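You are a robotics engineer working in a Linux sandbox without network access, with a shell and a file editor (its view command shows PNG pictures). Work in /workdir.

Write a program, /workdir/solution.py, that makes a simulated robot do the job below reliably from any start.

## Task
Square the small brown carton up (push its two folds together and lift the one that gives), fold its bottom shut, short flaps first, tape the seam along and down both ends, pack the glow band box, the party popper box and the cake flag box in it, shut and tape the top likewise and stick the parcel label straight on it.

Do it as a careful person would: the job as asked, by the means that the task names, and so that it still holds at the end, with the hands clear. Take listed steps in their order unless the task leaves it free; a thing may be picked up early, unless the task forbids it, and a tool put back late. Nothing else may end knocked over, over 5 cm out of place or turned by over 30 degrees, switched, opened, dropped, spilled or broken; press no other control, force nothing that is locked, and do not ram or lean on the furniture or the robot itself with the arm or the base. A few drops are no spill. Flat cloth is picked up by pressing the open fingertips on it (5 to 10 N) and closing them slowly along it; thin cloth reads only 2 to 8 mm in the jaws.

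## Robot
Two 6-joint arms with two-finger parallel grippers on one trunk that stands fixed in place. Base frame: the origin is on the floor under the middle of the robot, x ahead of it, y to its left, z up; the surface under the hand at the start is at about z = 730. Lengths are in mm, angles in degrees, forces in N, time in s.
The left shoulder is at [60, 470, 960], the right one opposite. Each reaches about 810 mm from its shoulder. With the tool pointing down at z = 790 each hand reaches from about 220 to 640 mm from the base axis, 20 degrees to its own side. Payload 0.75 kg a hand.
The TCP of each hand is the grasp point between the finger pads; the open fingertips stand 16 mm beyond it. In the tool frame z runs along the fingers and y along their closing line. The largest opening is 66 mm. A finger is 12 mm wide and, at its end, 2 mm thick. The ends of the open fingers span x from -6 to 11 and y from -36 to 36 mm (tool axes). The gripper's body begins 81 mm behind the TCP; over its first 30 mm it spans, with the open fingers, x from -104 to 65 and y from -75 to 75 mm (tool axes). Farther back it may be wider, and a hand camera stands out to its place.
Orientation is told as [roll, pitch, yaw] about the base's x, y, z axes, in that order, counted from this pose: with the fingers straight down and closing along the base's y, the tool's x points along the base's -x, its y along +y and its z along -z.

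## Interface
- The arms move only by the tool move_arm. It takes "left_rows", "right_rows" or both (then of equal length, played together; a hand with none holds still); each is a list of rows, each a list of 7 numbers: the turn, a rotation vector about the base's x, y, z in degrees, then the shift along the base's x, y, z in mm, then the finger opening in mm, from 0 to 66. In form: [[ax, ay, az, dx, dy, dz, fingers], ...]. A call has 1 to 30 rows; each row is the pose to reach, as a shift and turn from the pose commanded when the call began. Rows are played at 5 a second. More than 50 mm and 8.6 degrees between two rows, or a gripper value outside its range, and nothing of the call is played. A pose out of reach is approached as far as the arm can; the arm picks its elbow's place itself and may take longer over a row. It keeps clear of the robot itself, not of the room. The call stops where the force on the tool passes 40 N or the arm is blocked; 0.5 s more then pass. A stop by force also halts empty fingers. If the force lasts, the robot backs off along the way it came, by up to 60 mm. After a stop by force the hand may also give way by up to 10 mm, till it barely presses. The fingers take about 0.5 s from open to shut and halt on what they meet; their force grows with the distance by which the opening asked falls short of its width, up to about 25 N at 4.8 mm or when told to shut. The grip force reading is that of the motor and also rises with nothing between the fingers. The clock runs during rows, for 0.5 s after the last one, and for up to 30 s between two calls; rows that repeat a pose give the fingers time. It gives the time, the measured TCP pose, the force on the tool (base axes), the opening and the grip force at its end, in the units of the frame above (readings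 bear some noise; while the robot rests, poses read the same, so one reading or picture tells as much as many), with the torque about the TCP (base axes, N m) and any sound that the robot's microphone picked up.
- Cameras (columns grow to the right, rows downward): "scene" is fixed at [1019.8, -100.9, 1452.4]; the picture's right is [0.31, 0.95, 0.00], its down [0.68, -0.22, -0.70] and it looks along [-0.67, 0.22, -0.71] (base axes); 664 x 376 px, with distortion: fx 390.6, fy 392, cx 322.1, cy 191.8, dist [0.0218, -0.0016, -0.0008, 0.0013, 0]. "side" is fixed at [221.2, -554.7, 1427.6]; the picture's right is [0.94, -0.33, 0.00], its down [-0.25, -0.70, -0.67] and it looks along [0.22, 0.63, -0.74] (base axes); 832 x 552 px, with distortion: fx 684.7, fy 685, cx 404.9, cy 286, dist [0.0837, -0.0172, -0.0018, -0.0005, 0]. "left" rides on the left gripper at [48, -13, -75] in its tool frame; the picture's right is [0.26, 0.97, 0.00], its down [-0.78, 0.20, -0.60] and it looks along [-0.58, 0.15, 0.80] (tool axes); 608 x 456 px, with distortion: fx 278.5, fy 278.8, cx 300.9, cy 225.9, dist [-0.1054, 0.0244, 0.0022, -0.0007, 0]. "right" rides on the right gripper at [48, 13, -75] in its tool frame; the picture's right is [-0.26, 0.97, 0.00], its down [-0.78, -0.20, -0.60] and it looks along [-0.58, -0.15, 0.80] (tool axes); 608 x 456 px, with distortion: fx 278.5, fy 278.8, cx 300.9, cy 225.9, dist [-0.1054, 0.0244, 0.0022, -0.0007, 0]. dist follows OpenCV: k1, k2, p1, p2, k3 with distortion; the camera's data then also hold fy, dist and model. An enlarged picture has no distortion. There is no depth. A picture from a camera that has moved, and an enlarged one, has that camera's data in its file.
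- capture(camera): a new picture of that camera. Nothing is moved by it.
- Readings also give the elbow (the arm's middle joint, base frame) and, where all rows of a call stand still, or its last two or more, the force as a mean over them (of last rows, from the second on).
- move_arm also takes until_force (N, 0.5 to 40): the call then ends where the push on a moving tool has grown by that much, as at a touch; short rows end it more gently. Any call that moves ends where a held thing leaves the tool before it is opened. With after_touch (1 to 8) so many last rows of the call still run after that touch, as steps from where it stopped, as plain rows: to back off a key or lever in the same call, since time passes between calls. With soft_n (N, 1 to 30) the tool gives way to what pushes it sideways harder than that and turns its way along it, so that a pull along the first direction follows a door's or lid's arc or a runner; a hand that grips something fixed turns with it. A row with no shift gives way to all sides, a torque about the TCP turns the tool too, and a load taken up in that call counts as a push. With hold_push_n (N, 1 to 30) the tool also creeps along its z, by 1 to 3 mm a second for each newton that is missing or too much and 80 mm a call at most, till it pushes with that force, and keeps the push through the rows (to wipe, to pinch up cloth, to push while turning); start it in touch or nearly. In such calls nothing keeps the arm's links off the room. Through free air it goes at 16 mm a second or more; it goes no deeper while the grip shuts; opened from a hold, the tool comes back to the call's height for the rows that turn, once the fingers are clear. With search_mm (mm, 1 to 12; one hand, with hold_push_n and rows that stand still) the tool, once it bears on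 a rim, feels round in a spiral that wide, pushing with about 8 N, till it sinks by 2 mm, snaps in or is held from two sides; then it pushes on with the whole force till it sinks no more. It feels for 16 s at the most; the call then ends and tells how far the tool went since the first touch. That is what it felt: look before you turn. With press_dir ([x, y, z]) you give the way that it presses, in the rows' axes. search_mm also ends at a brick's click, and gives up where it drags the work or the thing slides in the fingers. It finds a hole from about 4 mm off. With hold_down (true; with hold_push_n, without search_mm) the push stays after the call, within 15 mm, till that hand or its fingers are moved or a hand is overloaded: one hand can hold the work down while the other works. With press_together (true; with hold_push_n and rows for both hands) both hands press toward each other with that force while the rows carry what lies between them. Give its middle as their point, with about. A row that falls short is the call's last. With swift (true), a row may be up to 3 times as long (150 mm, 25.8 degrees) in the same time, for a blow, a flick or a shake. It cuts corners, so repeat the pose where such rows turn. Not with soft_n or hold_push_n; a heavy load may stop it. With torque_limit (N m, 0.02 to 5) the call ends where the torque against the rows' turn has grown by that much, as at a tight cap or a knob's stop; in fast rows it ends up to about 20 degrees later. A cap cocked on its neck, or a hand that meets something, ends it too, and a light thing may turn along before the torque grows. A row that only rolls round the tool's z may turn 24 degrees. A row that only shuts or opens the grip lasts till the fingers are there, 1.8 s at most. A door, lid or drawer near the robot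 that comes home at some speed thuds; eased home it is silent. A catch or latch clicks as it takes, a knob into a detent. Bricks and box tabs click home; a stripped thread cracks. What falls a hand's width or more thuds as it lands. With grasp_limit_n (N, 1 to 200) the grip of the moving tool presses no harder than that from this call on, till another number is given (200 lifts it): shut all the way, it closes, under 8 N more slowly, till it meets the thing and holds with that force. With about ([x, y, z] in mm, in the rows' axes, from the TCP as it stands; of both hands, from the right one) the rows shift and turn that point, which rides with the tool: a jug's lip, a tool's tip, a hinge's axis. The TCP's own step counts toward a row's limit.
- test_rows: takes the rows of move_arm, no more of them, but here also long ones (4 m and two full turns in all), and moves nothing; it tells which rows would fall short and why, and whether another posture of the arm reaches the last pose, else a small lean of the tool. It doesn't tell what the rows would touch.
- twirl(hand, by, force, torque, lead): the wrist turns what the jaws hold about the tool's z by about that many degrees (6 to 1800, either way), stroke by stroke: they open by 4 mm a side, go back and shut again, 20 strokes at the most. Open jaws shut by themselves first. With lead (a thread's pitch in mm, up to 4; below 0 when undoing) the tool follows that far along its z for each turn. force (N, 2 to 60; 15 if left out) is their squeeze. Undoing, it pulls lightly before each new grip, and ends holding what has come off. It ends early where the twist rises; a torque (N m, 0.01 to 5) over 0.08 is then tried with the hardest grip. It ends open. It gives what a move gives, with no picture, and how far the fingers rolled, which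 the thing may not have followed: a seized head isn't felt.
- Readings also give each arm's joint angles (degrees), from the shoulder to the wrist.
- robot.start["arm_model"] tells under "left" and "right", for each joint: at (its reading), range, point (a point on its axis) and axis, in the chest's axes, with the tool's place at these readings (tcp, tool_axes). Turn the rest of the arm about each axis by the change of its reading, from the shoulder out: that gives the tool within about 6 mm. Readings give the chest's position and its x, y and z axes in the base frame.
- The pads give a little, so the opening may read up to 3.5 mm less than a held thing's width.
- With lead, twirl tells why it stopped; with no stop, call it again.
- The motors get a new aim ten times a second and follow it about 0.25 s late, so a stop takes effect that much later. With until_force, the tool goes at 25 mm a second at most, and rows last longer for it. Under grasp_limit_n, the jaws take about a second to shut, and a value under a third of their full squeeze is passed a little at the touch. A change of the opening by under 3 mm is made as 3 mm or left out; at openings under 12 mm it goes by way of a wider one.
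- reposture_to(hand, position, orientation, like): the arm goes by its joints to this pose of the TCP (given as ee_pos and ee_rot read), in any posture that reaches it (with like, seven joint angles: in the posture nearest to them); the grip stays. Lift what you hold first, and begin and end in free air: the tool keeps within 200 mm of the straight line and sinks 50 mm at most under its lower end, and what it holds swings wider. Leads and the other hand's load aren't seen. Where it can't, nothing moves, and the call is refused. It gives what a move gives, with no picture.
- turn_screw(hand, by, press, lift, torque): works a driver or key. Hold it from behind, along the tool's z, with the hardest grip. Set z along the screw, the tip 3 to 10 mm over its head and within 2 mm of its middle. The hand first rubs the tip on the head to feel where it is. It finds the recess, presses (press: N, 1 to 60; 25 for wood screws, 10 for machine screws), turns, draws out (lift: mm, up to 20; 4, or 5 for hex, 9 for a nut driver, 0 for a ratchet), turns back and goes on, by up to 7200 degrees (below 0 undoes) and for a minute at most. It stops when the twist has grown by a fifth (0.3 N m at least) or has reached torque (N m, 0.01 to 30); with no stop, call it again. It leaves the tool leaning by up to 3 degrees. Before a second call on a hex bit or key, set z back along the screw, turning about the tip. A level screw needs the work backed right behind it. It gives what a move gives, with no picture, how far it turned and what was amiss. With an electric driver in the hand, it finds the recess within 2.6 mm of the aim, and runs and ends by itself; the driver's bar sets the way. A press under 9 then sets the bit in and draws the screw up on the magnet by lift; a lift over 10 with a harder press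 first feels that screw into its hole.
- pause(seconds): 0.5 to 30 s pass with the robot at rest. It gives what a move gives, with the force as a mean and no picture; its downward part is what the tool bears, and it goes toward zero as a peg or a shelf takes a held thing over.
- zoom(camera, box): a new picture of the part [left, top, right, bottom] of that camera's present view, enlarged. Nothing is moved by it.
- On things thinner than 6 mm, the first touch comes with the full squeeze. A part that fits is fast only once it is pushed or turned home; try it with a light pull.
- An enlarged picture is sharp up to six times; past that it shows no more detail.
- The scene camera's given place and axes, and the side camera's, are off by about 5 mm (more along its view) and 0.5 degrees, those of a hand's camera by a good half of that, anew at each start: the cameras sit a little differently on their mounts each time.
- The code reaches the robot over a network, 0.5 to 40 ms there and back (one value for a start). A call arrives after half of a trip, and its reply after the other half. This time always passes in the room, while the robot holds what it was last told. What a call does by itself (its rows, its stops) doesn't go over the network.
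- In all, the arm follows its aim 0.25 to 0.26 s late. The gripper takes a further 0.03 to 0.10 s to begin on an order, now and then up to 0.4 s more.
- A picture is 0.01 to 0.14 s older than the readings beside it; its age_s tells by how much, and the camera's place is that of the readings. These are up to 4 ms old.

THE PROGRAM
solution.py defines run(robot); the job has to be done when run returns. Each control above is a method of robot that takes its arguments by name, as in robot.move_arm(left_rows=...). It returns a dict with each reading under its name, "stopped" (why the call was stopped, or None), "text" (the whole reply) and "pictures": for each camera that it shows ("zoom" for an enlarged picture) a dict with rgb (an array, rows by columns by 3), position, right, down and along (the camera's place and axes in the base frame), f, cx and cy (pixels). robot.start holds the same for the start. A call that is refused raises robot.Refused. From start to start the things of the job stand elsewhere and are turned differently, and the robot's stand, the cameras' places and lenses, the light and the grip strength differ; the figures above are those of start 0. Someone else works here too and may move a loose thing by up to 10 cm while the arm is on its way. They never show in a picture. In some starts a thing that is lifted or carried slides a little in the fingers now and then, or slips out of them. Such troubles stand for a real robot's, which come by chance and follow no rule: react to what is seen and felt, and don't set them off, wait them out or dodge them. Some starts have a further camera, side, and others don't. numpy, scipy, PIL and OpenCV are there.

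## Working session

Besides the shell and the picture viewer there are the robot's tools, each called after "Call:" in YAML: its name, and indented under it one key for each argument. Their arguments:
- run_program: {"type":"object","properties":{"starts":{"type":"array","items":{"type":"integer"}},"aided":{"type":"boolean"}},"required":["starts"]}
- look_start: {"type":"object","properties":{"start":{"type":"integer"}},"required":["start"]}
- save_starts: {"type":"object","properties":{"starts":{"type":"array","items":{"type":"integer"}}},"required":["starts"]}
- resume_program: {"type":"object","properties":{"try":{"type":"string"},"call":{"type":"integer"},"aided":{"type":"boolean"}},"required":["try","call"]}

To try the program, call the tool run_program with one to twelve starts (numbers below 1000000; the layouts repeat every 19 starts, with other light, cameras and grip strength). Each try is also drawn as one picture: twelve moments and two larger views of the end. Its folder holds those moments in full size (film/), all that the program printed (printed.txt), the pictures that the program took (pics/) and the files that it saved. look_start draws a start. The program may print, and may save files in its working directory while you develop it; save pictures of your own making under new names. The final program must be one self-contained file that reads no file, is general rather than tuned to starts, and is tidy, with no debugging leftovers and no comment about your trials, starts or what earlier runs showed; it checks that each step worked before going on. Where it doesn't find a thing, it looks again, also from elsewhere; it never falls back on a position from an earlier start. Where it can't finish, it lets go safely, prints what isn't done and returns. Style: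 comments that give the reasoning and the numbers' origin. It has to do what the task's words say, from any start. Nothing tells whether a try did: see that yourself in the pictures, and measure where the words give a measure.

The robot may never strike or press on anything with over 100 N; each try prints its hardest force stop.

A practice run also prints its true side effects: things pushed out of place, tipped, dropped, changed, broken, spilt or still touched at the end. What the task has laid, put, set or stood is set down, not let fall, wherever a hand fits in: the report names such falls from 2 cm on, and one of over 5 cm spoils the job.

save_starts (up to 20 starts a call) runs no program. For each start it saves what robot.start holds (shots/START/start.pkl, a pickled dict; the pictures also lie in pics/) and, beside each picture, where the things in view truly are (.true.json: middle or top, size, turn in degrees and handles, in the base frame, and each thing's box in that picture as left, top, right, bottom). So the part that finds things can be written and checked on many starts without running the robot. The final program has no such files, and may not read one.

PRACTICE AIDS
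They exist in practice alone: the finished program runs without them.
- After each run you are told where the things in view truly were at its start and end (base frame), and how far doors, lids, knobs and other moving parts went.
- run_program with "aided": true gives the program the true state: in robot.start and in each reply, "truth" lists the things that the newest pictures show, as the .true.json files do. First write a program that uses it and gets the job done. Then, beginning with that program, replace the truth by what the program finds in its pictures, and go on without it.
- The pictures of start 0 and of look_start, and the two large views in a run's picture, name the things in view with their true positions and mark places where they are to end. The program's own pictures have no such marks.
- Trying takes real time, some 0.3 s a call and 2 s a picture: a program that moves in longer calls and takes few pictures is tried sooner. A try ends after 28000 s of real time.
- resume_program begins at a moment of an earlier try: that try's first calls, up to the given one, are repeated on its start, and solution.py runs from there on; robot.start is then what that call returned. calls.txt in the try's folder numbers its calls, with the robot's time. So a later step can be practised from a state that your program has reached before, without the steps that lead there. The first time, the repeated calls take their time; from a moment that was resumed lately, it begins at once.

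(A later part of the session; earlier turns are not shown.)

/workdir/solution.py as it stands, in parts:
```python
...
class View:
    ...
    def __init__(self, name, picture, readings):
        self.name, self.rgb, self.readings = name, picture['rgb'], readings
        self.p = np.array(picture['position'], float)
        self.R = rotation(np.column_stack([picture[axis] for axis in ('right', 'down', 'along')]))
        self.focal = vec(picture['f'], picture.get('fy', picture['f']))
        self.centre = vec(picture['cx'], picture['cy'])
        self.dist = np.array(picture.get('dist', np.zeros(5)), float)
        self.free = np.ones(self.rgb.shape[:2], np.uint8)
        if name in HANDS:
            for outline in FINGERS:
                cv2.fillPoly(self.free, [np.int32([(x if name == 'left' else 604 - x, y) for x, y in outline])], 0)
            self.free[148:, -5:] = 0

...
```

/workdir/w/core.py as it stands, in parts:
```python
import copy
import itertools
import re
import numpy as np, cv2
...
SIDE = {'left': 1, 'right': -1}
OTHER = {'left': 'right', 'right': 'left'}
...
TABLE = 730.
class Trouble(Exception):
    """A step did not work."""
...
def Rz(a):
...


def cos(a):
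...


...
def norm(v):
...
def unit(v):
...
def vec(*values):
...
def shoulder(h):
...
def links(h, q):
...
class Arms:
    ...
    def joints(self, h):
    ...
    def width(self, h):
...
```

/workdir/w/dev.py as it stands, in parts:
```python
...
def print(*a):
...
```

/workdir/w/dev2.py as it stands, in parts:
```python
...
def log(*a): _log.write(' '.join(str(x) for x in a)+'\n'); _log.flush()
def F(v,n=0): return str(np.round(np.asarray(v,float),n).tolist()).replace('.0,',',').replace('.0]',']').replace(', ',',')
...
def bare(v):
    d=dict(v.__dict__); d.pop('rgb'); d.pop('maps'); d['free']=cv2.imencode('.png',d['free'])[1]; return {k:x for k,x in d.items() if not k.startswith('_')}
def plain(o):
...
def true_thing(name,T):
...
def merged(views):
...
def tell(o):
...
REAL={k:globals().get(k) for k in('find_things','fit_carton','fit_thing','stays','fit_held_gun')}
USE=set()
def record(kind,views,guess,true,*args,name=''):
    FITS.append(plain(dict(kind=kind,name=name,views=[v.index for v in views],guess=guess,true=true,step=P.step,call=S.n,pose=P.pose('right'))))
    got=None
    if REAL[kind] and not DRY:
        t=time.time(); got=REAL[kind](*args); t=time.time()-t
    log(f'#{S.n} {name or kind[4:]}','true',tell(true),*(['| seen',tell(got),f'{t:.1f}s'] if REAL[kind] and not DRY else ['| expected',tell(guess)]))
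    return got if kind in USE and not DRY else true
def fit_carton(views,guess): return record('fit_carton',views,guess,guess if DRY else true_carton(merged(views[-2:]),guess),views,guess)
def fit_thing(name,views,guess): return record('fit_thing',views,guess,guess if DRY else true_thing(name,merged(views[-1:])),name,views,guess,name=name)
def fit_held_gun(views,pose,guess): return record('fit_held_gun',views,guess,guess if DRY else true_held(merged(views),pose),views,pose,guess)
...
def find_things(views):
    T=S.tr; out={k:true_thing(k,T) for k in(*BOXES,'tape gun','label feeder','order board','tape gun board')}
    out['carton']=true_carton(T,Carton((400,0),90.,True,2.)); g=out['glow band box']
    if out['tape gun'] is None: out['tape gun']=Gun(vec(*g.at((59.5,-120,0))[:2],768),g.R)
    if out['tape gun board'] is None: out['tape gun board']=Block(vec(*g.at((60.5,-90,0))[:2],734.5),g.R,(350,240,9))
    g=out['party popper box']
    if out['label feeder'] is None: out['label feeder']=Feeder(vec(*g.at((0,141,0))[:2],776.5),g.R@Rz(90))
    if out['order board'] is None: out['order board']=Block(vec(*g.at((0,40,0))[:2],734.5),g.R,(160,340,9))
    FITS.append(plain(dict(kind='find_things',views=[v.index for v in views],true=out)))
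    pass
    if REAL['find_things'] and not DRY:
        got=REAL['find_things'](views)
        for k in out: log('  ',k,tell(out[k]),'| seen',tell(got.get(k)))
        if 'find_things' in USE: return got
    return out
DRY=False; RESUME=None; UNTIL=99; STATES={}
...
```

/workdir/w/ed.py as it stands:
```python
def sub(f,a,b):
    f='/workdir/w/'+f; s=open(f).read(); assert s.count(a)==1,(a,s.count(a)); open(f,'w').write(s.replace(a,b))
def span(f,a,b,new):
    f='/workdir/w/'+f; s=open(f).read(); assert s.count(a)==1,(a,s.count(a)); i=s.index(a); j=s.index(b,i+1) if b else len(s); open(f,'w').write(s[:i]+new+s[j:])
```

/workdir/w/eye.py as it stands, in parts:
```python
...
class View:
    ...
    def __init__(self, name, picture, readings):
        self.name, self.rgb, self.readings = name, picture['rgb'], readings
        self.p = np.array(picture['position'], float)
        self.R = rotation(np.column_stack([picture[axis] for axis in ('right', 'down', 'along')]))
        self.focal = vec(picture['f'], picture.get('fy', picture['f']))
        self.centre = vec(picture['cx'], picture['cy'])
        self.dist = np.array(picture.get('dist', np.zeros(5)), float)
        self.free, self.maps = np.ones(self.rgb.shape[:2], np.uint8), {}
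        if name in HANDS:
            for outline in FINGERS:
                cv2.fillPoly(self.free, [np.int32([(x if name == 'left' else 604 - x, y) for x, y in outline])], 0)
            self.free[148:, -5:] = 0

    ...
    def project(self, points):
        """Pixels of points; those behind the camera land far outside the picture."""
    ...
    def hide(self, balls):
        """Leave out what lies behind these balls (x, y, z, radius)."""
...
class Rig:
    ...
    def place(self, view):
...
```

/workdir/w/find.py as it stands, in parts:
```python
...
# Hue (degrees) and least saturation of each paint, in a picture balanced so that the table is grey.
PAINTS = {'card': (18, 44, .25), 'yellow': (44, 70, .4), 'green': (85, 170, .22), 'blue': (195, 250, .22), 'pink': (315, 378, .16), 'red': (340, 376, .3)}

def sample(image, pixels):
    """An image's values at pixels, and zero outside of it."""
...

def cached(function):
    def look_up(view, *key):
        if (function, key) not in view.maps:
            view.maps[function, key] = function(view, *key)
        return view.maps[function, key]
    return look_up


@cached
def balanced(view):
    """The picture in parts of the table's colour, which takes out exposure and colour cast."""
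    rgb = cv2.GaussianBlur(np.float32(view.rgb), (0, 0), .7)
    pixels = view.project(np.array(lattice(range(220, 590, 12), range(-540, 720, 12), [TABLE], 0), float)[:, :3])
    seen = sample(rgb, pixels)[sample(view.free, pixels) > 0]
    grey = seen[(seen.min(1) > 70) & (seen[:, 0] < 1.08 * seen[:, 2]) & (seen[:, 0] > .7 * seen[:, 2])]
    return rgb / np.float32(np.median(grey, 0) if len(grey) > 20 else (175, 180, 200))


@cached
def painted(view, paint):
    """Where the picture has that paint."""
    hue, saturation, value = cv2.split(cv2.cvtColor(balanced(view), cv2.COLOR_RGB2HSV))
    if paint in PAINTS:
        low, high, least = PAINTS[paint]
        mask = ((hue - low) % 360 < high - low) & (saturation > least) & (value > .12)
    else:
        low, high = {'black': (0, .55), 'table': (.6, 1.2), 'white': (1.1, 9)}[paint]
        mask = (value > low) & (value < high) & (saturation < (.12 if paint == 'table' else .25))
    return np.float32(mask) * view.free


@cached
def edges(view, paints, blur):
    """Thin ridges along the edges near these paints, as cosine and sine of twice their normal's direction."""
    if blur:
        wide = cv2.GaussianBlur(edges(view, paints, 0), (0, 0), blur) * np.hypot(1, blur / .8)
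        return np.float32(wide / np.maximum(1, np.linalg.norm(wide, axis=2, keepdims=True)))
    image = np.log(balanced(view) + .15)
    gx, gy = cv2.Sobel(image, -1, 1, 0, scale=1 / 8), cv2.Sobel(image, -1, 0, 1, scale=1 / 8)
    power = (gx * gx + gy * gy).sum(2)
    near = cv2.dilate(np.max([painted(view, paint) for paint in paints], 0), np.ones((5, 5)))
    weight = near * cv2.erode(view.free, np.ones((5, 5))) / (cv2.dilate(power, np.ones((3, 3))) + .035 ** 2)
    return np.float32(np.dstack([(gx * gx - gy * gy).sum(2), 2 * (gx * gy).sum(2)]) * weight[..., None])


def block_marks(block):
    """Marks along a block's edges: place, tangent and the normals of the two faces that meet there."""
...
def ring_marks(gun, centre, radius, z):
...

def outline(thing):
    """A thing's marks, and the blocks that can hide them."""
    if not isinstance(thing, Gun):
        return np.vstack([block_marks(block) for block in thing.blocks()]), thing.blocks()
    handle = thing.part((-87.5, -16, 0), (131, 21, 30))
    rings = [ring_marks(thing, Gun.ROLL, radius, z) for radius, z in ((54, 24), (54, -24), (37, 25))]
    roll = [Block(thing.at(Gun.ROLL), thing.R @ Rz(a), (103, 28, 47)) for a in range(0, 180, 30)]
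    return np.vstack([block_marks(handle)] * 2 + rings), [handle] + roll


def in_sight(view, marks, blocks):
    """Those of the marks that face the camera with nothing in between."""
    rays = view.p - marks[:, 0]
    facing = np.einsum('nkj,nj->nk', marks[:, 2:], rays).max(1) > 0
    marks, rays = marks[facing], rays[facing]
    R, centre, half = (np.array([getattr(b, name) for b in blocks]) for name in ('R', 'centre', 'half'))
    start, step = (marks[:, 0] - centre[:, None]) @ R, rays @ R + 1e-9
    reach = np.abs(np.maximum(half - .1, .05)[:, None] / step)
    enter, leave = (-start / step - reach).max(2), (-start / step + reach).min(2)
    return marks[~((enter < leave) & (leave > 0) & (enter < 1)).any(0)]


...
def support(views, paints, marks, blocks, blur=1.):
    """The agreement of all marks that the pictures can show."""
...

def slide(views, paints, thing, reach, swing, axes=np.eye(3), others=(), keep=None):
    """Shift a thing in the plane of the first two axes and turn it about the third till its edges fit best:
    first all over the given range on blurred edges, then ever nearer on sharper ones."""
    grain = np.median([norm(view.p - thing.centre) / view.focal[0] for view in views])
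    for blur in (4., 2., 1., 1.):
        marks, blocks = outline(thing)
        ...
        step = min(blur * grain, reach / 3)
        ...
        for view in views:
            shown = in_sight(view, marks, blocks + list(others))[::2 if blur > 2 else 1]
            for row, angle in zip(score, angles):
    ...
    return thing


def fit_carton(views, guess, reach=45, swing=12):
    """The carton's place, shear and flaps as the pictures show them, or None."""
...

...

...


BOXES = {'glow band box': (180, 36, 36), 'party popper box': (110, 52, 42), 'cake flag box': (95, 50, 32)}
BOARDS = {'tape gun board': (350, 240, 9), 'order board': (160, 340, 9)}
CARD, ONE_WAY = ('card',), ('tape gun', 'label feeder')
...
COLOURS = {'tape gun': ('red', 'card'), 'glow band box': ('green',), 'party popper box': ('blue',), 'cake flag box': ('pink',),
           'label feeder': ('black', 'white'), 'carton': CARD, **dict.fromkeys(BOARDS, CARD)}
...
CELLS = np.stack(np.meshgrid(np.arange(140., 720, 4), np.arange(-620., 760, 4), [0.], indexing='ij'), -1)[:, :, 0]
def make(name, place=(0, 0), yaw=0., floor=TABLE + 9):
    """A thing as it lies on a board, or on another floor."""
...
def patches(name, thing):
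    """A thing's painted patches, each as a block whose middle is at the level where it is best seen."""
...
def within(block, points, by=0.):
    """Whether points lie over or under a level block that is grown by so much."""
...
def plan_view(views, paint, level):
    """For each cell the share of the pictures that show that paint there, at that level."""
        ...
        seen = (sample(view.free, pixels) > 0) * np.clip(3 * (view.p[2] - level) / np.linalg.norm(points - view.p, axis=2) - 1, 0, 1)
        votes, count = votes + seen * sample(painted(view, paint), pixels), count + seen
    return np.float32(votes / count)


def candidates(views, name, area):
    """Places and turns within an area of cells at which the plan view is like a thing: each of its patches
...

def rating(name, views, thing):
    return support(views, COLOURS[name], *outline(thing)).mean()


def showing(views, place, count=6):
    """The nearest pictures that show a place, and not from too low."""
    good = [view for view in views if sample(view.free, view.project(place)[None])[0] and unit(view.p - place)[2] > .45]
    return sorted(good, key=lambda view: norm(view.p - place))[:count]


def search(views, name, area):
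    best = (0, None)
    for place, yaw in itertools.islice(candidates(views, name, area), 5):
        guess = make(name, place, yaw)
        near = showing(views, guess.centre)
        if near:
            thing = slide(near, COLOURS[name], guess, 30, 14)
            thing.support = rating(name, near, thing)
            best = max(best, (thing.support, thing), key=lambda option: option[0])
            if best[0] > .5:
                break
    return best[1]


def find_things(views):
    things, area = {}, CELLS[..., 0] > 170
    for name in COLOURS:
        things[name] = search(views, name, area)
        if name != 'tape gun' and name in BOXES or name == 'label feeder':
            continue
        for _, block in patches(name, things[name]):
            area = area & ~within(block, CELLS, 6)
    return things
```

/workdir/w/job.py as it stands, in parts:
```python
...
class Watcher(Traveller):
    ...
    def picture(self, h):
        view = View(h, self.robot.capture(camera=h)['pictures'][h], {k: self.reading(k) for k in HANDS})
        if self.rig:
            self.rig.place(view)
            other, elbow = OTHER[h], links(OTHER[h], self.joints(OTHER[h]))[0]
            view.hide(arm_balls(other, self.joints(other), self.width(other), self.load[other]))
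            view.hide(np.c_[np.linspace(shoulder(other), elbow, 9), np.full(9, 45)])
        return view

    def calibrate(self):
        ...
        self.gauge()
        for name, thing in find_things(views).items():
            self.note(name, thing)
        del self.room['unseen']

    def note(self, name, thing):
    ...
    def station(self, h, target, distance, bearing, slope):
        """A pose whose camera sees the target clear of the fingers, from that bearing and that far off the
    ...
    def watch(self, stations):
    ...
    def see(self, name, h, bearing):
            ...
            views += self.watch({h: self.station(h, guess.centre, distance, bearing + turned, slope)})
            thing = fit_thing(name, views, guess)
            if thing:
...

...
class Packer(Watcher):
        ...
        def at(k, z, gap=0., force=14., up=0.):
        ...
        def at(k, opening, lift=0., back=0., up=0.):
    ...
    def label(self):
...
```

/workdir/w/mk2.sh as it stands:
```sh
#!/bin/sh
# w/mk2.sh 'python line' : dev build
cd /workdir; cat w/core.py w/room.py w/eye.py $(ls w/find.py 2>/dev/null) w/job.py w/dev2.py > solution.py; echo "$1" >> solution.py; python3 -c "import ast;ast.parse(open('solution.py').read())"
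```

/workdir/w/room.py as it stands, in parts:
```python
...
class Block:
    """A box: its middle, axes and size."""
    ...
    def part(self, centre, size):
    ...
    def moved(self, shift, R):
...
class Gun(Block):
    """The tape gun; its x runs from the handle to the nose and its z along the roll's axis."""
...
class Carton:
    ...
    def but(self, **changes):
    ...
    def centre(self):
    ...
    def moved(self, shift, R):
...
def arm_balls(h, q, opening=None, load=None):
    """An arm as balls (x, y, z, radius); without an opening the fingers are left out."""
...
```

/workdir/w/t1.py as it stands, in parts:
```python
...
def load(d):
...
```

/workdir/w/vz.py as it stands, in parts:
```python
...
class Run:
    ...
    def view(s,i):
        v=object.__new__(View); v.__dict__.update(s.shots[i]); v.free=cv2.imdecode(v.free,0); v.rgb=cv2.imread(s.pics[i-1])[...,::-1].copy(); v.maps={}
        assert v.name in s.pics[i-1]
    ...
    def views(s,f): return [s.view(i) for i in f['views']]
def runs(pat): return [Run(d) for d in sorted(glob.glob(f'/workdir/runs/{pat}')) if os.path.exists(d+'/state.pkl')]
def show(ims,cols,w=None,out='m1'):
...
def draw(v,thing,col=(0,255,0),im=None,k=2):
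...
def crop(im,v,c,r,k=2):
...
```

```bash
J=/tmp/bash_jobs.1000/4d562f196c6d; ls $J; cat $J/stdout $J/stderr; cat $J/rc; ps aux --sort=-%cpu | head -5; free -m
```

```text
pid
stderr
stdout
waiter
USER       PID %CPU %MEM    VSZ   RSS TTY      STAT START   TIME COMMAND
agent    12243 37.0  0.0      0     0 ?        R    04:12   7:06 [python3.13]
agent    12268 18.9  0.1   7112  4212 ?        R    04:29   0:16 ps aux --sort=-%cpu
agent    12269 18.0  0.0   7696  3120 ?        S    04:29   0:15 head -5
root        51  3.2  0.0      0     0 ?        S    Jan01  16:09 [kswapd0]
               total        used        free      shared  buff/cache   available
Mem:            3984        2990        1095          13          45         994
Swap:              0           0           0cat: /tmp/bash_jobs.1000/4d562f196c6d/rc: No such file or directory
```

```bash
cd /workdir/w; python3 - <<'E'
from ed import sub
s=open('find.py').read()
a=s.index('def cached('); b=s.index('@cached\ndef balanced')
s=s[:a]+s[b:]
s=s.replace('@cached\ndef balanced','@functools.lru_cache(30)\ndef balanced').replace('@cached\ndef painted','@functools.lru_cache(100)\ndef painted').replace('@cached\ndef edges','@functools.lru_cache(36)\ndef edges')
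s=s.replace("return np.float32(mask) * view.free","return np.uint8(255) * (mask & (view.free > 0))")
s=s.replace("np.ones((5, 5)))\n    weight = near *","np.ones((5, 5))) > 0\n    weight = near *")
s=s.replace("sample(painted(view, paint), pixels), count","sample(painted(view, paint), pixels) / 255, count")
open('find.py','w').write(s)
sub('eye.py',"self.free, self.maps = np.ones(self.rgb.shape[:2], np.uint8), {}","self.free = np.ones(self.rgb.shape[:2], np.uint8)")
sub('dev2.py',"d.pop('rgb'); d.pop('maps');","d.pop('rgb');")
sub('core.py','import copy\n','import copy\nimport functools\n')
sub('vz.py',"; v.maps={}","")
E
cat > t8.py <<'E'
exec(open('/workdir/w/vz.py').read())
A={}
for r in runs('079*'):
    V=r.views(r.fits[0]); got=find_things(V); out=[]
    for k in('carton','order board','glow band box','party popper box','label feeder','tape gun'):
        t=got[k]; near=showing(V,t.centre,6); best=[]; P=[v.p for v in near]
        for dz in range(-6,7,2):
            for v,p in zip(near,P): v.p=p-dz*Z
            best.append((rating(k,near,slide(near,COLOURS[k],t,6,2)),dz))
        for v,p in zip(near,P): v.p=p
        out.append(f'{k[:6]} {max(best)[1]}')
    print(r.name,out,flush=True)
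    def scan(key,name,fn,vals):
        t=got[name]; near=showing(V,t.centre); hide=outline(t)[1] if key.startswith('ring') else [t.part((0,0,0),(1,1,1))]
        A.setdefault(key,[vals,0])[1]+=np.array([support(near,COLOURS[name],fn(t,x),hide,.6).sum() for x in vals])
    scan('feeder front','label feeder',lambda t,x:block_marks(t.part(((59+x)/2,0,0),(59-x,120,75))),list(range(-62,-36,2)))
    scan('feeder top','label feeder',lambda t,x:block_marks(t.part((6,0,(x-75)/2),(106,120,x))),list(range(66,80,1)))
    for R0,zs in((54,range(24,30)),(37,range(24,32))):
        for R in (R0-2,R0-1,R0,R0+1,R0+2): scan(f'ring {R}','tape gun',lambda t,z:ring_marks(t,Gun.ROLL,R,z),list(zs))
    for y in(-18,-17,-16,-15,-14): scan(f'handle y {y}','tape gun',lambda t,w:block_marks(t.part((-87.5,y,0),(131,w,30))),[18,20,22,24])
    for z in(-6,-4,-2,0,2): scan(f'handle z {z}','tape gun',lambda t,w:block_marks(t.part((-87.5,-16,z),(131,21,w))),[24,26,28,30,32,34])
for k,(v,s) in A.items(): print(k,v[int(np.argmax(s))],F(s))
E
/usr/bin/time -f '%es %MkB' timeout 300 python3 t8.py 2>&1 || timeout 300 python3 t8.py
```

```text
bash: line 655: /usr/bin/time: No such file or directory
079_start19 ['carton 0', 'order  0', 'glow b 0', 'party  2', 'label  2', 'tape g 0']
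079_start24 ['carton 2', 'order  2', 'glow b 2', 'party  2', 'label  2', 'tape g 0']
079_start26 ['carton 0', 'order  0', 'glow b 2', 'party  0', 'label  0', 'tape g 2']
079_start29 ['carton -2', 'order  -4', 'glow b -4', 'party  -2', 'label  -2', 'tape g -2']
feeder front -48 [377,365,367,364,380,416,531,558,466,391,363,344,345]
feeder top 73 [369,390,418,449,481,505,535,539,527,506,479,446,414,390]
ring 52 25 [320,321,320,302,270,235]
ring 53 24 [495,476,423,358,294,240]
ring 54 24 [575,568,493,391,300,237]
ring 55 24 [484,482,437,369,295,239]
ring 56 24 [327,310,301,290,270,238]
ring 35 24 [339,337,319,300,276,244,211,185]
ring 36 26 [388,392,394,375,332,281,235,195]
ring 37 25 [422,422,417,389,337,280,233,196]
ring 38 25 [434,450,419,360,304,259,220,189]
ring 39 25 [353,353,326,291,260,235,216,195]
handle y -18 18 [461,421,395,381]
handle y -17 18 [512,490,422,360]
handle y -16 18 [525,513,440,364]
handle y -15 18 [488,475,441,393]
handle y -14 18 [433,416,413,410]
handle z -6 34 [233,228,236,265,330,392]
handle z -4 34 [260,271,300,347,420,471]
handle z -2 32 [342,384,429,462,487,464]
handle z 0 28 [467,503,512,484,439,377]
handle z 2 24 [508,508,462,403,372,336]
```

```bash
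cd /workdir/w; python3 - <<'E'
from ed import sub
s=open('find.py').read()
a=s.index('def outline('); b=s.index('def in_sight')
s=s[:a]+'''def outline(thing):
    """A thing's marks, and the blocks that can hide them."""
    if isinstance(thing, Gun):
        handle = thing.part((-87.5, -16, 0), (131, 19, 28))
        rings = [ring_marks(thing, Gun.ROLL, radius, z) for radius, z in ((54, 24), (54, -24), (37.5, 25))]
        roll = [Block(thing.at(Gun.ROLL), thing.R @ Rz(a), (103, 28, 47)) for a in range(0, 180, 30)]
        return np.vstack([block_marks(handle)] * 2 + rings), [handle] + roll
    blocks = [thing.part((5.2, 0, -.5), (107.5, 120, 74)), thing.label()] if isinstance(thing, Feeder) else thing.blocks()
    return np.vstack([block_marks(block) for block in blocks]), blocks


'''+s[b:]
s=s.replace("axes=np.eye(3), others=(), keep=None):","axes=np.eye(3)):").replace("in_sight(view, marks, blocks + list(others))","in_sight(view, marks, blocks)")
a=s.index('def fit_carton'); b=s.index("BOXES = {")
s=s[:a]+s[b:]
s=s[:s.index('def rating')]+'''def rating(name, views, thing):
    """How well the pictures bear a thing out: 0.4 to 0.75 where it truly is, under 0.3 elsewhere."""
    found = support(views, COLOURS[name], *outline(thing))
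    return found.sum() / max(len(found), 25)


def best_of(name, views, options):
    """The first option that fits well, else the best one, or None if none fits."""
    best, least = None, .36
    for thing in options:
        value = rating(name, views, thing)
        if value > least:
            best, least = thing, value
        if value > .47:
            break
    return best


def showing(views, place, count=6):
    """The nearest pictures that show a place, and not from too low."""
    good = [view for view in views if sample(view.free, view.project(place)[None])[0] and unit(view.p - place)[2] > .45]
    return sorted(good, key=lambda view: norm(view.p - place))[:count]


def search(views, name, area, boards=None):
    """A thing, wherever it lies within an area of cells, or None. It lies on a board unless the boards say otherwise."""
    guesses = [make(name, place, yaw) for place, yaw in itertools.islice(candidates(views, name, area), 5)]
    if boards:
        guesses = [make(name, g.centre[:2], g.yaw, TABLE + 9 * any(within(b, g.centre) for b in boards)) for g in guesses]
    near = showing(views, guesses[0].centre) if guesses else []
    return best_of(name, near, (slide(near, COLOURS[name], guess, 30, 14) for guess in guesses)) if near else None


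def find_things(views):
    """All things of the job that the pictures show."""
    things, area = {}, CELLS[..., 0] > 170
    for name in COLOURS:
        thing = search(views, name, area)
        if thing:
            things[name] = thing
            if COLOURS[name][0] in ('red', 'card'):
                area = area & ~np.any([within(block, CELLS, 6) for _, block in patches(name, thing)], 0)
    return things


def strangers(views, things):
    """Whatever else lies on the table, as blocks; their height is taken as 60 mm."""
    odd = plan_view(views, 'odd', TABLE + 15) > .6
    for name, thing in things.items():
        odd &= ~within(patches(name, thing)[0][1] if name == 'carton' else thing, CELLS, 30)
    count, labels = cv2.connectedComponents(cv2.morphologyEx(np.uint8(odd), cv2.MORPH_OPEN, np.ones((7, 7))))
    boxes = [cv2.minAreaRect(np.float32(CELLS[labels == k][:, :2])) for k in range(1, count)]
    return [Block((*middle, TABLE + 30), Rz(yaw), (*size, 60)) for middle, size, yaw in boxes if size[0] * size[1] > 2500]


def fit_thing(name, views, guess, boards):
    """A thing at or near its last place, or as far off as someone may have moved it."""
    near = best_of(name, views, [slide(views, COLOURS[name], guess, 14, 6)])
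    if near and rating(name, views, near) > .45:
        return near
    far = search(views, name, np.linalg.norm((CELLS - guess.centre)[..., :2], axis=2) < 170 + guess.half[0], boards)
    return best_of(name, views, [thing for thing in (far, near) if thing])


def stays(name, view, thing):
    """Whether one more picture still has the thing in its place."""
    seen = slide([view], COLOURS[name], thing, 9, 3)
    return norm(seen.centre - thing.centre) < 7 and rating(name, [view], seen) > .3


def fit_held_gun(views, pose, guess):
    """The gun in the tool's axes. Between the pads it can only slide and swing about the closing line."""
    p, R = pose
    gun = slide(views, COLOURS['tape gun'], Gun(p + R @ guess.centre, R @ guess.R), 20, 12, R[:, [2, 0, 1]])
    return best_of('tape gun', views, [gun]) and Gun((gun.centre - p) @ R, R.T @ gun.R)


def refine_carton(views, guess, reach, swing):
    """The carton's place, shear and flap angles near those of a guess."""
    def scan(options, part):
        def merit(option):
            blocks = option.blocks()
            return (support(views, CARD, np.vstack([block_marks(b) for b in blocks[part]]), blocks, 1.5) - .25).sum()
        return max(options, key=merit)

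    def sheared(shear):
        """While it lies, most of what is seen is the upper wall, so that one is kept in its place."""
        return carton.but(shear=shear, place=carton.place + carton.lying * 75 * (cos(shear) - cos(carton.shear)) * carton.u[:2])

    carton = slide(views, CARD, guess, reach, swing)
    flaps = () if guess.lying else (1, 3) if min(guess.upper[1::2]) > 60 else range(4)
    for changes in (np.arange(-24, 25, 4), np.arange(-4, 5, 2)):
        if guess.shear > 15 and not guess.lower:
            carton = scan((sheared(carton.shear + change / 2) for change in changes), slice(None))
        for k in flaps:
            carton = scan((carton.but(upper=carton.upper + change * np.eye(4)[k]) for change in changes), slice(3 * k + 1, 3 * k + 2))
        carton = slide(views, CARD, carton, changes[-1] / 2, changes[-1] / 6)
    return carton


def fit_carton(views, guess):
    """The carton as the pictures show it, or None. If it isn't as expected, it is sought farther off,
    and an open tube also at other shears."""
    near = refine_carton(views, guess, 45, 12)
    if rating('carton', views, near) > .42:
        return near
    shears = (2, 20, 40, 60, 80) if guess.lying and not guess.lower else (guess.shear,)
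    return best_of('carton', views, itertools.chain([near], (refine_carton(views, guess.but(shear=a), 120, 24) for a in shears)))
'''
s=s.replace("""    else:
        low, high = {'black': (0, .55), 'table': (.6, 1.2), 'white': (1.1, 9)}[paint]
        mask = (value > low) & (value < high) & (saturation < (.12 if paint == 'table' else .25))
""","""    else:
        grey = saturation < .25
        mask = {'black': grey & (value < .55), 'white': grey & (value > 1.1), 'odd': (value > 1.15) | (saturation > .3) & (value > .4)}[paint]
""").replace(", 'yellow': (44, 70, .4)","")
open('find.py','w').write(s)
E
cat > t6.py <<'E'
exec(open('/workdir/w/vz.py').read())
ims=[]
for r in runs(sys.argv[1]):
    prev=None
    for f in r.fits:
        if f['kind']=='fit_carton' and f['true'] is not None:
            V=r.views(f); t=time.time(); c=fit_carton(V,f['guess']); T=f['true']; t=time.time()-t; extra=''
            if len(sys.argv)>2:
                g=f['guess']; w=refine_carton(V,g.but(place=g.place+(60,70)),45,12); extra=f"off:{rating('carton',V,w):.2f}"
                if prev: w=refine_carton(V,prev.but(place=g.place,az=g.az),45,12); extra+=f" prevstate:{rating('carton',V,w):.2f}"
                w=fit_carton(V,g.but(place=g.place+(60,70),az=g.az+15)); extra+=' refound '+(F(w.place-c.place) if w else 'None')
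            prev=T
            print(r.name[4:],f['step'],tell(T),'|',*([F(c.place-T.place,1),f'{c.az-T.az:.1f} {c.shear-T.shear:.0f}',F(c.upper-T.upper),f"{rating('carton',V,c):.2f}"] if c else ['None']),f'{t:.1f}s',extra,flush=True)
            if c and len(ims)<16: ims+=[crop(draw(v,c),v,c.c,240) for v in V[-2:]]
        if f['kind']=='fit_thing':
            V=r.views(f); c=fit_thing(f['name'],V,f['guess'],[]); print(f['name'],tell(f['guess']),'|',tell(c),c and round(rating(f['name'],V,c),2),'moved:',tell(fit_thing(f['name'],V,f['guess'].moved(vec(60,-60,0),Rz(20)),[])))
        if f['kind']=='find_things':
            V=r.views(f); got=find_things(V); print(len(got),[(F(b.centre),F(2*b.half),round(b.yaw)) for b in strangers(V,got)])
show(ims,4)
E
timeout 500 python3 t6.py '079*2[46]' x
```

```text
8 [('[335,643,760]', '[191,229,60]', 22), ('[674,50,760]', '[396,84,60]', 90)]
start24 1 [336.4,11.6] az 105.0 sh 2 [0,0,0,0] | [-9.5,1.5] -0.7 0 [0,0,0,0] 0.54 0.3s off:0.31 refound [0,-0]
start24 1 [388.1,31] az 69.0 sh 2 [0,0,0,0] | [-8.9,0.4] 0.2 0 [0,0,0,0] 0.58 0.4s off:0.32 prevstate:0.58 refound [-0,0]
start24 1 [371.7,2.3] az 69.0 sh 83 [0,0,0,0] | [-8.4,1.4] -0.3 0 [0,0,0,0] 0.58 0.5s off:0.17 prevstate:0.11 refound [0,-0]
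start24 2 [339.8,-0] az 80.0 sh 91 [-0,0,-0,1] | [-8.4,0.1] -0.2 0 [2,0,2,-1] 0.48 0.6s off:0.38 prevstate:0.10 refound [-0,0]
start24 3 [339.2,0.7] az 80.0 sh 88 [69,0,68,1] | [-7.8,0.7] -0.1 0 [-1,0,0,-2] 0.48 0.6s off:0.19 prevstate:0.42 refound [0,-0]
start24 4 [376.9,-5.7] az 80.0 sh 87 [89,0,86,55] | [-7.5,1] 0.4 0 [-1,2,0,1] 0.49 0.6s off:0.29 prevstate:0.39 refound [0,-0]
start24 4 [376.2,-2.1] az 81.0 sh 88 [90,90,90,90] | [-7.3,1.8] 0.6 2 [0,-0,0,-2] 0.61 0.5s off:0.33 prevstate:0.39 refound [-0,-0]
tape gun [391,-347,768] yaw 1.0 | [380.9,-346,768] yaw 2.1 0.8 moved: [380.7,-345.8,768] yaw 2.2
tape gun [391,-347,768] yaw 1.0 | [380.9,-346.3,768] yaw 2.4 0.77 moved: [380.8,-346,768] yaw 2.5
tape gun [391,-347,768] yaw 1.0 | [380.8,-346.3,768] yaw 2.4 0.76 moved: [380.9,-346.1,768] yaw 2.5
8 [('[335,634,760]', '[186,222,60]', 27), ('[686,38,760]', '[412,60,60]', 90)]
start26 1 [380,30] az 90.0 sh 2 [0,0,0,0] | [-4.3,2.8] 0.4 0 [0,0,0,0] 0.53 0.3s off:0.21 refound [0,-0]
start26 1 [346.4,35.1] az 88.0 sh 2 [0,0,0,0] | [-4.3,2.5] 0.6 0 [0,0,0,0] 0.56 0.3s off:0.20 prevstate:0.56 refound [-0,-0]
start26 1 [343.4,-22.7] az 87.0 sh 82 [0,0,0,0] | [-3.4,2.8] 0.5 2 [0,0,0,0] 0.53 0.4s off:0.22 prevstate:0.27 refound [0,2]
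start26 2 [334.7,-0.9] az 82.0 sh 88 [0,0,0,0] | [-1.9,1] 0.6 -0 [4,2,0,-2] 0.45 0.6s off:0.40 prevstate:0.10 refound [0,0]
start26 3 [334.5,-1.9] az 82.0 sh 88 [67,0,64,0] | [-2.8,0.9] 0.9 -1 [-1,2,0,-2] 0.49 0.5s off:0.18 prevstate:0.41 refound [0,-0]
start26 4 [357.5,-5] az 82.0 sh 87 [89,0,87,62] | [-2.8,4.3] -0.1 1 [1,0,-1,0] 0.48 0.5s off:0.43 prevstate:0.40 refound [-0,-0]
start26 4 [354.7,-5.5] az 83.0 sh 88 [90,90,90,90] | [-3.5,4.4] 0.2 -0 [0,-2,0,-2] 0.64 0.5s off:0.34 prevstate:0.47 refound [0,-0]
tape gun [408,-345,768] yaw 0.0 | [404.7,-338.3,768] yaw 1.1 0.77 moved: [404.7,-338.3,768] yaw 1.1
tape gun [408,-345,768] yaw 0.0 | [404.5,-339.2,768] yaw 1.4 0.69 moved: [404.5,-339.3,768] yaw 1.3
tape gun [408,-345,768] yaw 0.0 | [404.8,-338.9,768] yaw 1.4 0.68 moved: [404.9,-338.7,768] yaw 1.6
```

```bash
cd /workdir/w; python3 - <<'E'
from ed import sub
s=open('find.py').read()
a=s.index('def refine_carton'); b=s.index('def fit_carton')
s=s[:a]+'''def refine_carton(views, guess, reach, swing):
    """The carton's place, shear and flap angles, beginning with a guess."""
    def merit(option, part=slice(None)):
        blocks = option.blocks()
        found = support(views, CARD, np.vstack([block_marks(block) for block in blocks[part]]), blocks, 1.5)
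        return (found - .25).sum() - .04 * np.abs(option.upper - guess.upper).sum()

    def sheared(shear):
        """While it lies, most of what is seen is the upper wall, so that one is kept in its place."""
        return carton.but(shear=shear, place=carton.place + carton.lying * 75 * (cos(shear) - cos(carton.shear)) * carton.u[:2])

    carton = slide(views, CARD, guess, reach, swing)
    for changes, wide in ((np.arange(-24, 25, 4), True), (np.arange(-4, 5, 2), False)):
        if guess.shear > 15 and not guess.lower:
            carton = max((sheared(carton.shear + change / 2) for change in changes), key=merit)
        for k in (1, 3, 0, 2) * (not guess.lying):
            if k % 2 or min(carton.upper[1::2]) < 60:
                angles = np.arange(-30, 96 if k % 2 else 126, 5) if wide else carton.upper[k] + changes
                carton = max((carton.but(upper=np.where(np.arange(4) == k, angle, carton.upper)) for angle in angles),
                             key=lambda option: merit(option, slice(3 * k + 1, 3 * k + 2)))
        carton = slide(views, CARD, carton, changes[-1] / 2, changes[-1] / 6)
    return carton


'''+s[b:]
open('find.py','w').write(s)
sub('job.py','''        if self.rig:
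            self.rig.place(view)
            other, elbow = OTHER[h], links(OTHER[h], self.joints(OTHER[h]))[0]
            view.hide(arm_balls(other, self.joints(other), self.width(other), self.load[other]))
            view.hide(np.c_[np.linspace(shoulder(other), elbow, 9), np.full(9, 45)])
        return view
''','''        return self.without_other_arm(self.rig.place(view)) if self.rig else view

    def without_other_arm(self, view):
        h = OTHER[view.name]
        q = view.readings[h] + self.offset[h]
        view.hide(arm_balls(h, q, self.width(h)))
        view.hide(np.c_[np.linspace(shoulder(h), links(h, q)[0], 9), np.full(9, 45)])
        return view
''')
sub('job.py','''        for name, thing in find_things(views).items():
            self.note(name, thing)
        del self.room['unseen']
''','''        views = [self.without_other_arm(view) for view in views]
        for x, y, slope in ((400, 340, 21), (320, 200, 25), (500, 250, 35), (400, 340, 40), (None, 0, 0)):
            things = find_things(views)
            if len(things) == len(COLOURS):
                break
            if x is None:
                raise Trouble('not found: ' + ', '.join(name for name in COLOURS if name not in things))
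            views += self.watch({h: self.station(h, vec(x, s * y, TABLE), 440, 180 - s * 40, slope) for h, s in SIDE.items()})
        for name, thing in things.items():
            self.note(name, thing)
        self.room['other things'] = strangers(views, things)
        del self.room['unseen']
''')
sub('job.py',"thing = fit_thing(name, views, guess)","thing = fit_thing(name, views, guess, [self.things[board] for board in BOARDS])")
sub('dev2.py',"def fit_thing(name,views,guess): return record('fit_thing',views,guess,guess if DRY else true_thing(name,merged(views[-1:])),name,views,guess,name=name)","def fit_thing(name,views,guess,boards): return record('fit_thing',views,guess,guess if DRY else true_thing(name,merged(views[-1:])),name,views,guess,boards,name=name)")
sub('dev2.py',"USE=set()","USE=set(REAL); _strangers=strangers\ndef strangers(views,things): return DRY_OTHERS if DRY else _strangers(views,things)\nDRY_OTHERS=[]")
sub('dev2.py',"""        for k in out: log('  ',k,tell(out[k]),'| seen',tell(got.get(k)))""","""        log('  ',*[f'{k[:6]}:'+(F((got[k].centre-out[k].centre)[:2]) if k in got else 'MISSING') for k in out])""")
sub('dev2.py',"""    log(f'#{S.n} {name or kind[4:]}','true',tell(true),*(['| seen',tell(got),f'{t:.1f}s'] if REAL[kind] and not DRY else ['| expected',tell(guess)]))
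""","""    if DRY: log(f'#{S.n} {name or kind[4:]}',tell(guess))
    else:
        W=got if kind!='fit_held_gun' or not got else Gun(args[1][0]+args[1][1]@got.centre,args[1][1]@got.R)
        log(f'#{S.n} {name or kind[4:]} v{views[-1].index}',tell(got),f'r{rating(name or ("carton" if kind=="fit_carton" else "tape gun"),views,W):.2f}' if got else '','| true',tell(true),f'{t:.0f}s' if t>2 else '')
""")
sub('dev2.py',"for k in('tape gun board',)","for k in('tape gun board',)") if False else None
E
cat dry2.py | head -60; cat dry.sh
```

```text
"""kinematic dry run: python3 w/dry2.py [-v] starts..."""
import sys,pickle,os,numpy as np,time
os.chdir('/tmp'); src=open('/workdir/solution.py').read(); sys.path.insert(0,'/workdir/w'); import lay
from scipy.spatial.transform import Rotation as Ro
def dry(n,verbose):
    G={}; exec(compile(src,'solution.py','exec'),G); G['DRY']=True; G['RESUME']=None; G['UNTIL']=99; out=[]; HANDS=G['HANDS']
    G['log']=lambda *a:(print(*a) if verbose else out.append(' '.join(map(str,a))) if a[0] in('FAILED','!') else None)
    G['Rig'].fit=lambda s,v:dict(left=999,right=999); G['Arms'].gauge=lambda s:None; G['View'].hide=lambda s,b:None
    class R:
        class Refused(Exception): pass
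        def __init__(s):
            s.start=pickle.load(open(f'/workdir/shots/{n}/start.pkl','rb')); s.start['truth']=[dict(t) for t in lay.things(n).values()]
            s.q={h:np.delete(np.array(s.start[h+'_joint angles'],float),2) for h in HANDS}; s.rows=0; s.w=dict(left=66,right=66)
        def rep(s):
            r=dict(s.start,stopped=None,text='heard: rip, rip',truth=[])
            for h,q in s.q.items():
                p,T=G['forward'](h,q); r.update({h+'_ee_pos':p,h+'_ee_rot':Ro.from_matrix(T@G['DOWN']).as_euler('xyz',degrees=True),h+'_joint angles':np.insert(q,2,0),h+'_width':s.w[h]})
            return r
        def move_arm(s,**k): s.rows+=len(k.get('left_rows') or k['right_rows'])+2.5; return s.rep()
        def reposture_to(s,hand,like,**k): s.q[hand]=np.delete(like,2); return s.rep()
        def capture(s,camera):
            pic=dict(s.start['pictures'][camera]); q0=np.delete(np.array(s.start[camera+'_joint angles'],float),2); p0,R0=G['forward'](camera,q0); p,R=G['forward'](camera,s.q[camera])
            pic['position']=p+R@R0.T@(pic['position']-p0)
            for a in('right','down','along'): pic[a]=R@R0.T@pic[a]
            return dict(pictures={camera:pic},truth=[])
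    r=R(); A=G['Arms']; play=A.play; seen={}
    def p2(self,rows,**k):
        f=sys._getframe(1)
        while f.f_code.co_name in('play','move','go','shift','travel','approach','watch','settle'): f=f.f_back
        tag=f'{self.step}:{f.f_code.co_name}:{f.f_lineno}'; worst={}
        for x in rows:
            Bs={h:G['arm_balls'](h,x[h][0] if h in x else self.aim[h],x[h][1] if h in x else self.grip[h],self.load[h]) for h in HANDS}
            D={'hands':G['apart'](Bs['left'],Bs['right'])}
            for h in x:
                q=x[h][0]; D[h[0]+' q4']=abs(q[4])-4; D[h[0]+' joints']=G['margin'](q)*2; D[h[0]+' reach']=590-G['norm'](G['links'](h,q)[1]-G['shoulder'](h))
                for name,bl in self.room.items():
                    own=name in('table','carton') or self.step>0 and f.f_code.co_name in('pack','take_gun','put_gun','label','drag') and (name in self.steps()[self.step][0] or 'gun' in name and 'gun' in f.f_code.co_name or name=='label feeder' and f.f_code.co_name=='label' or 'board' in name and f.f_code.co_name=='pack')
                    if bl and not own: D[h[0]+' '+name]=G['gaps'](Bs[h],bl).min()
            for a,d in D.items(): worst[a]=min(worst.get(a,1e9),d)
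        bad={a:round(d) for a,d in worst.items() if d<8}
        if bad: G['log']('!',tag,bad)
        for h in rows[0]:
            r.q[h]=rows[-1][h][0]-self.offset[h]; g=rows[-1][h][1]; st=self.steps()[self.step][0]
            r.w[h]=max(g,22 if 'tap' in st and h=='right' else next((v[1] for a,v in G['BOXES'].items() if a in st),0))
        return play(self,rows,**k)
    A.play=p2; t=time.time(); lp=G['Packer'].label_plan
    def lp2(self,l): x=lp(self,l); G['log']('!','label',x[0],x[1],G['tell'](x[2])[:18],self.laying(x[2],x[0])); return x
    G['Packer'].label_plan=lp2; po=G['Packer'].push_open
    def po2(self,plan,h): G['log']('!','square',G['tell'](plan.carton)[:22],plan.slide,round(self.squaring_room(plan))); return po(self,plan,h)
    G['Packer'].push_open=po2
    G['run'](r); return f'{n}: calls {G["S"].n} pics {G["S"].shots} robot {r.rows/5:.0f}s cpu {time.time()-t:.0f}s\n   '+'\n   '.join(out)
if __name__=='__main__':
    v='-v' in sys.argv; ns=[int(a) for a in sys.argv[1:] if a!='-v'] or range(19)
    from multiprocessing import Pool
    for s in Pool(2).starmap(dry,[(n,v) for n in ns]): print(s)
#!/bin/sh
cd /workdir; OMP_NUM_THREADS=1 python3 w/dry2.py "$@" > /tmp/dry.txt 2>&1; grep -E "^[0-9]|FAILED|! square|! label|Error" /tmp/dry.txt | tr '\n' ' ' | sed 's/ \([0-9]*: calls\)/\n\1/g; s/  */ /g; s/array//g' | cut -c1-260; echo
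grep -E "^[0-9]|^   ! [0-9]" /tmp/dry.txt | sed "s/'//g" | awk '/^[0-9]/{n=$1; next} {k=$2; $1="";$2=""; if(index(a[k],$0)==0) a[k]=a[k] " " n $0} END{for(k in a) print k, a[k]}' | sed 's/  */ /g' | sort -n | cut -c1-300
```

```bash
cd /workdir/w; timeout 500 python3 t6.py '079*' | cut -c1-150 | grep -v 'sh 2 '
```

```text
8 [('[414,644,760]', '[224,204,60]', 90)]
start19 1 [372.9,4.9] az 85.0 sh 80 [0,0,0,0] | [1.6,-1.9] -0.6 0 [0,0,0,0] 0.54 0.4s 
start19 2 [333.8,1.9] az 82.0 sh 89 [-0,0,-0,0] | [2.2,-1.6] -0.8 0 [2,0,0,-2] 0.48 0.7s 
start19 3 [332.5,5.1] az 82.0 sh 88 [69,0,67,0] | [3.2,-2.8] -0.4 0 [-1,0,0,-2] 0.49 0.6s 
start19 4 [355.5,1] az 82.0 sh 87 [89,0,86,58] | [2.6,-1.4] -0.0 0 [-1,0,-1,0] 0.54 0.6s 
start19 4 [352.9,3.7] az 84.0 sh 88 [90,90,90,90] | [1.7,-2.1] -0.9 1 [0,-2,0,-2] 0.64 0.5s 
tape gun [454,-370,768] yaw -5.0 | [452.7,-373.3,768] yaw -5.0 0.77 moved: [452.7,-373.2,768] yaw -5.0
tape gun [454,-370,768] yaw -5.0 | [452.9,-373.5,768] yaw -4.8 0.75 moved: [452.8,-373.6,768] yaw -4.9
tape gun [454,-370,768] yaw -5.0 | [452.7,-373.6,768] yaw -4.8 0.72 moved: [452.5,-373.5,768] yaw -4.9
8 [('[335,643,760]', '[191,229,60]', 22), ('[674,50,760]', '[396,84,60]', 90)]
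start24 1 [371.7,2.3] az 69.0 sh 83 [0,0,0,0] | [-8.4,1.4] -0.3 0 [0,0,0,0] 0.58 0.5s 
start24 2 [339.8,-0] az 80.0 sh 91 [-0,0,-0,1] | [-8.4,0.1] -0.2 0 [2,0,2,-1] 0.48 0.6s 
start24 3 [339.2,0.7] az 80.0 sh 88 [69,0,68,1] | [-7.6,0.6] -0.1 0 [-1,0,-1,-3] 0.47 0.6s 
start24 4 [376.9,-5.7] az 80.0 sh 87 [89,0,86,55] | [-7.1,0.8] 0.2 1 [1,2,-1,0] 0.49 0.6s 
start24 4 [376.2,-2.1] az 81.0 sh 88 [90,90,90,90] | [-7.3,1.8] 0.6 2 [0,-0,0,-2] 0.61 0.5s 
tape gun [391,-347,768] yaw 1.0 | [380.9,-346,768] yaw 2.1 0.8 moved: [380.7,-345.8,768] yaw 2.2
tape gun [391,-347,768] yaw 1.0 | [380.9,-346.3,768] yaw 2.4 0.77 moved: [380.8,-346,768] yaw 2.5
tape gun [391,-347,768] yaw 1.0 | [380.8,-346.3,768] yaw 2.4 0.76 moved: [380.9,-346.1,768] yaw 2.5
8 [('[335,634,760]', '[186,222,60]', 27), ('[686,38,760]', '[412,60,60]', 90)]
start26 1 [343.4,-22.7] az 87.0 sh 82 [0,0,0,0] | [-3.4,2.8] 0.5 2 [0,0,0,0] 0.53 0.4s 
start26 2 [334.7,-0.9] az 82.0 sh 88 [0,0,0,0] | [-1.6,1.3] 0.5 1 [4,2,0,-0] 0.44 0.7s 
start26 3 [334.5,-1.9] az 82.0 sh 88 [67,0,64,0] | [-2.8,0.8] 0.9 -1 [-2,2,1,-0] 0.49 0.7s 
start26 4 [357.5,-5] az 82.0 sh 87 [89,0,87,62] | [-2.8,4.3] 0.2 1 [1,2,0,0] 0.47 0.6s 
start26 4 [354.7,-5.5] az 83.0 sh 88 [90,90,90,90] | [-3.5,4.4] 0.2 -0 [0,-2,0,-2] 0.64 0.5s 
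tape gun [408,-345,768] yaw 0.0 | [404.7,-338.3,768] yaw 1.1 0.77 moved: [404.7,-338.3,768] yaw 1.1
tape gun [408,-345,768] yaw 0.0 | [404.5,-339.2,768] yaw 1.4 0.69 moved: [404.5,-339.3,768] yaw 1.3
tape gun [408,-345,768] yaw 0.0 | [404.8,-338.9,768] yaw 1.4 0.68 moved: [404.9,-338.7,768] yaw 1.6
8 [('[299,613,760]', '[179,262,60]', 19), ('[454,728,760]', '[56,68,60]', 90), ('[664,-16,760]', '[400,104,60]', 90)]
start29 1 [408.7,-27.9] az 107.0 sh 83 [0,0,0,0] | [2.9,-1.6] -1.0 -1 [0,0,0,0] 0.46 0.4s 
start29 2 [329.9,2.7] az 83.0 sh 88 [-0,0,0,0] | [4.2,-2.6] -1.2 0 [0,0,0,-2] 0.47 0.7s 
start29 3 [330.6,2.7] az 82.0 sh 88 [67,0,64,0] | [4.1,-0.9] -0.4 0 [1,0,3,-2] 0.45 0.6s 
start29 4 [358.6,-1] az 82.0 sh 88 [88,0,86,54] | [3,-3.6] -0.4 -0 [-0,-2,-1,2] 0.45 0.6s 
start29 4 [357.7,-1.9] az 82.0 sh 88 [90,90,90,90] | [2.2,-3] 0.2 -0 [0,-2,0,-2] 0.61 0.5s 
tape gun [347,-389,768] yaw -11.0 | [347.4,-392,768] yaw -10.6 0.77 moved: [347.3,-392,768] yaw -10.5
tape gun [347,-389,768] yaw -11.0 | [347.4,-391.8,768] yaw -10.5 0.75 moved: [347.5,-392,768] yaw -10.6
tape gun [347,-389,768] yaw -11.0 | [347.3,-392.1,768] yaw -10.5 0.7 moved: [347.1,-392.2,768] yaw -10.7
```

```bash
cd /workdir; w/mk2.sh 'pass'; sed -i "s/G\['DRY'\]=True;/G['DRY']=True; G['DRY_OTHERS']=[G['Block']((335 if n in(5,6,9,16,7,10) else 410,640,760),np.eye(3),(220,220,60)),G['Block']((670,0,760),np.eye(3),(100,400,60))];/" w/dry2.py; timeout 550 w/dry.sh 0 5 6 9 16 10
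```

```text
0: calls 508 pics 110 robot 996s cpu 8s ! square [372,40] az 84.0 sh 2 120 20 ! label (0, 90) ['left'] [350,0] az 84.0 sh (15, ['left'], ([390.76638874, 53.02925182, 834.5 ]), np.float64(264.0))
5: calls 519 pics 112 robot 1024s cpu 9s ! square [388,30] az 69.0 sh 2 100 6 ! label (45, 90) [] [380,10] az 70.0 s (15, ['left'], ([366.60590644, 75.5331844 , 834.5 ]), 250)
6: calls 513 pics 112 robot 985s cpu 8s ! square [412,20] az 72.0 sh 2 100 6 ! label (45, 90) [] [380,10] az 70.0 s (15, ['left'], ([366.60590644, 75.5331844 , 834.5 ]), 250)
9: calls 517 pics 112 robot 1009s cpu 9s ! square [388,50] az 72.0 sh 2 100 12 ! label (70, -90) [] [380,10] az 50.0 s (15, ['left'], ([389.82733824, 76.1620996 , 834.5 ]), 230)
16: calls 518 pics 112 robot 1013s cpu 9s ! square [444,5] az 84.0 sh 2 [ 100 12 ! label (60, 90) [] [410,10] az 70.0 s (15, ['left'], ([396.60590644, 75.5331844 , 834.5 ]), 250)
10: calls 508 pics 110 robot 991s cpu 8s ! square [396,10] az 108.0 sh 2 100 14 ! label (0, 90) ['left'] [350,0] az 84.0 sh (15, ['left'], ([390.76638874, 53.02925182, 834.5 ]), np.float64(264.0)) 

0:calibrate:1118 5: {r reach: -6} 6: {r reach: 2}
1:pinch_folds:1378 5: {l party popper box: 7, r q4: 7, r glow band box: 2} 6: {l party popper box: 5, l label feeder: 5, r tape gun board: 3}
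1:pinch_folds:1382 5: {l party popper box: 7, r q4: 7, r glow band box: 4} 5: {l party popper box: 7, r q4: 8} 6: {l party popper box: 5, l label feeder: 5, r tape gun board: 5} 6: {l party popper box: 5, l label feeder: 5}
1:pinch_folds:1384 5: {l party popper box: 7} 6: {l party popper box: 5, l label feeder: 5}
1:pinch_folds:1389 5: {l party popper box: 7} 6: {l party popper box: 4, l label feeder: 5}
1:push_open:1406 5: {l party popper box: 7} 5: {l order board: 6} 6: {l party popper box: 4, l label feeder: 5} 6: {l order board: 5} 9: {l order board: 7} 16: {l order board: 4}
1:push_open:1409 5: {l party popper box: 7, l order board: 6} 6: {l party popper box: 4, l order board: 6} 16: {l party popper box: 2, l order board: 6}
1:push_open:1410 16: {r reach: 7}
7:strip:1661 0: {r joints: 7}
8:roll:1431 10: {l label feeder: 1}
8:turn_over:1455 0: {l reach: 1}
11:pack:1699 0: {l label feeder: 7} 10: {l label feeder: 6}
11:pack:1725 0: {l reach: 6}
11:pack:1731 0: {l reach: 6}
12:pack:1697 10: {l stand: 3}
12:pack:1699 10: {l stand: -5}
12:pack:1700 10: {l stand: -5}
12:pack:1701 10: {l stand: -5}
16:shove:1478 0: {l q4: 7} 0: {r q4: 6}
18:dab:1802 0: {hands: 0} 5: {hands: 8} 5: {hands: -7} 9: {hands: 6} 9: {hands: -9} 16: {hands: 7} 16: {hands: -8}
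18:label:1813 0: {hands: 5} 5: {hands: 0} 9: {hands: -2} 16: {hands: -1}
18:label:1817 9: {r reach: 6} 16: {r reach: 2}
```

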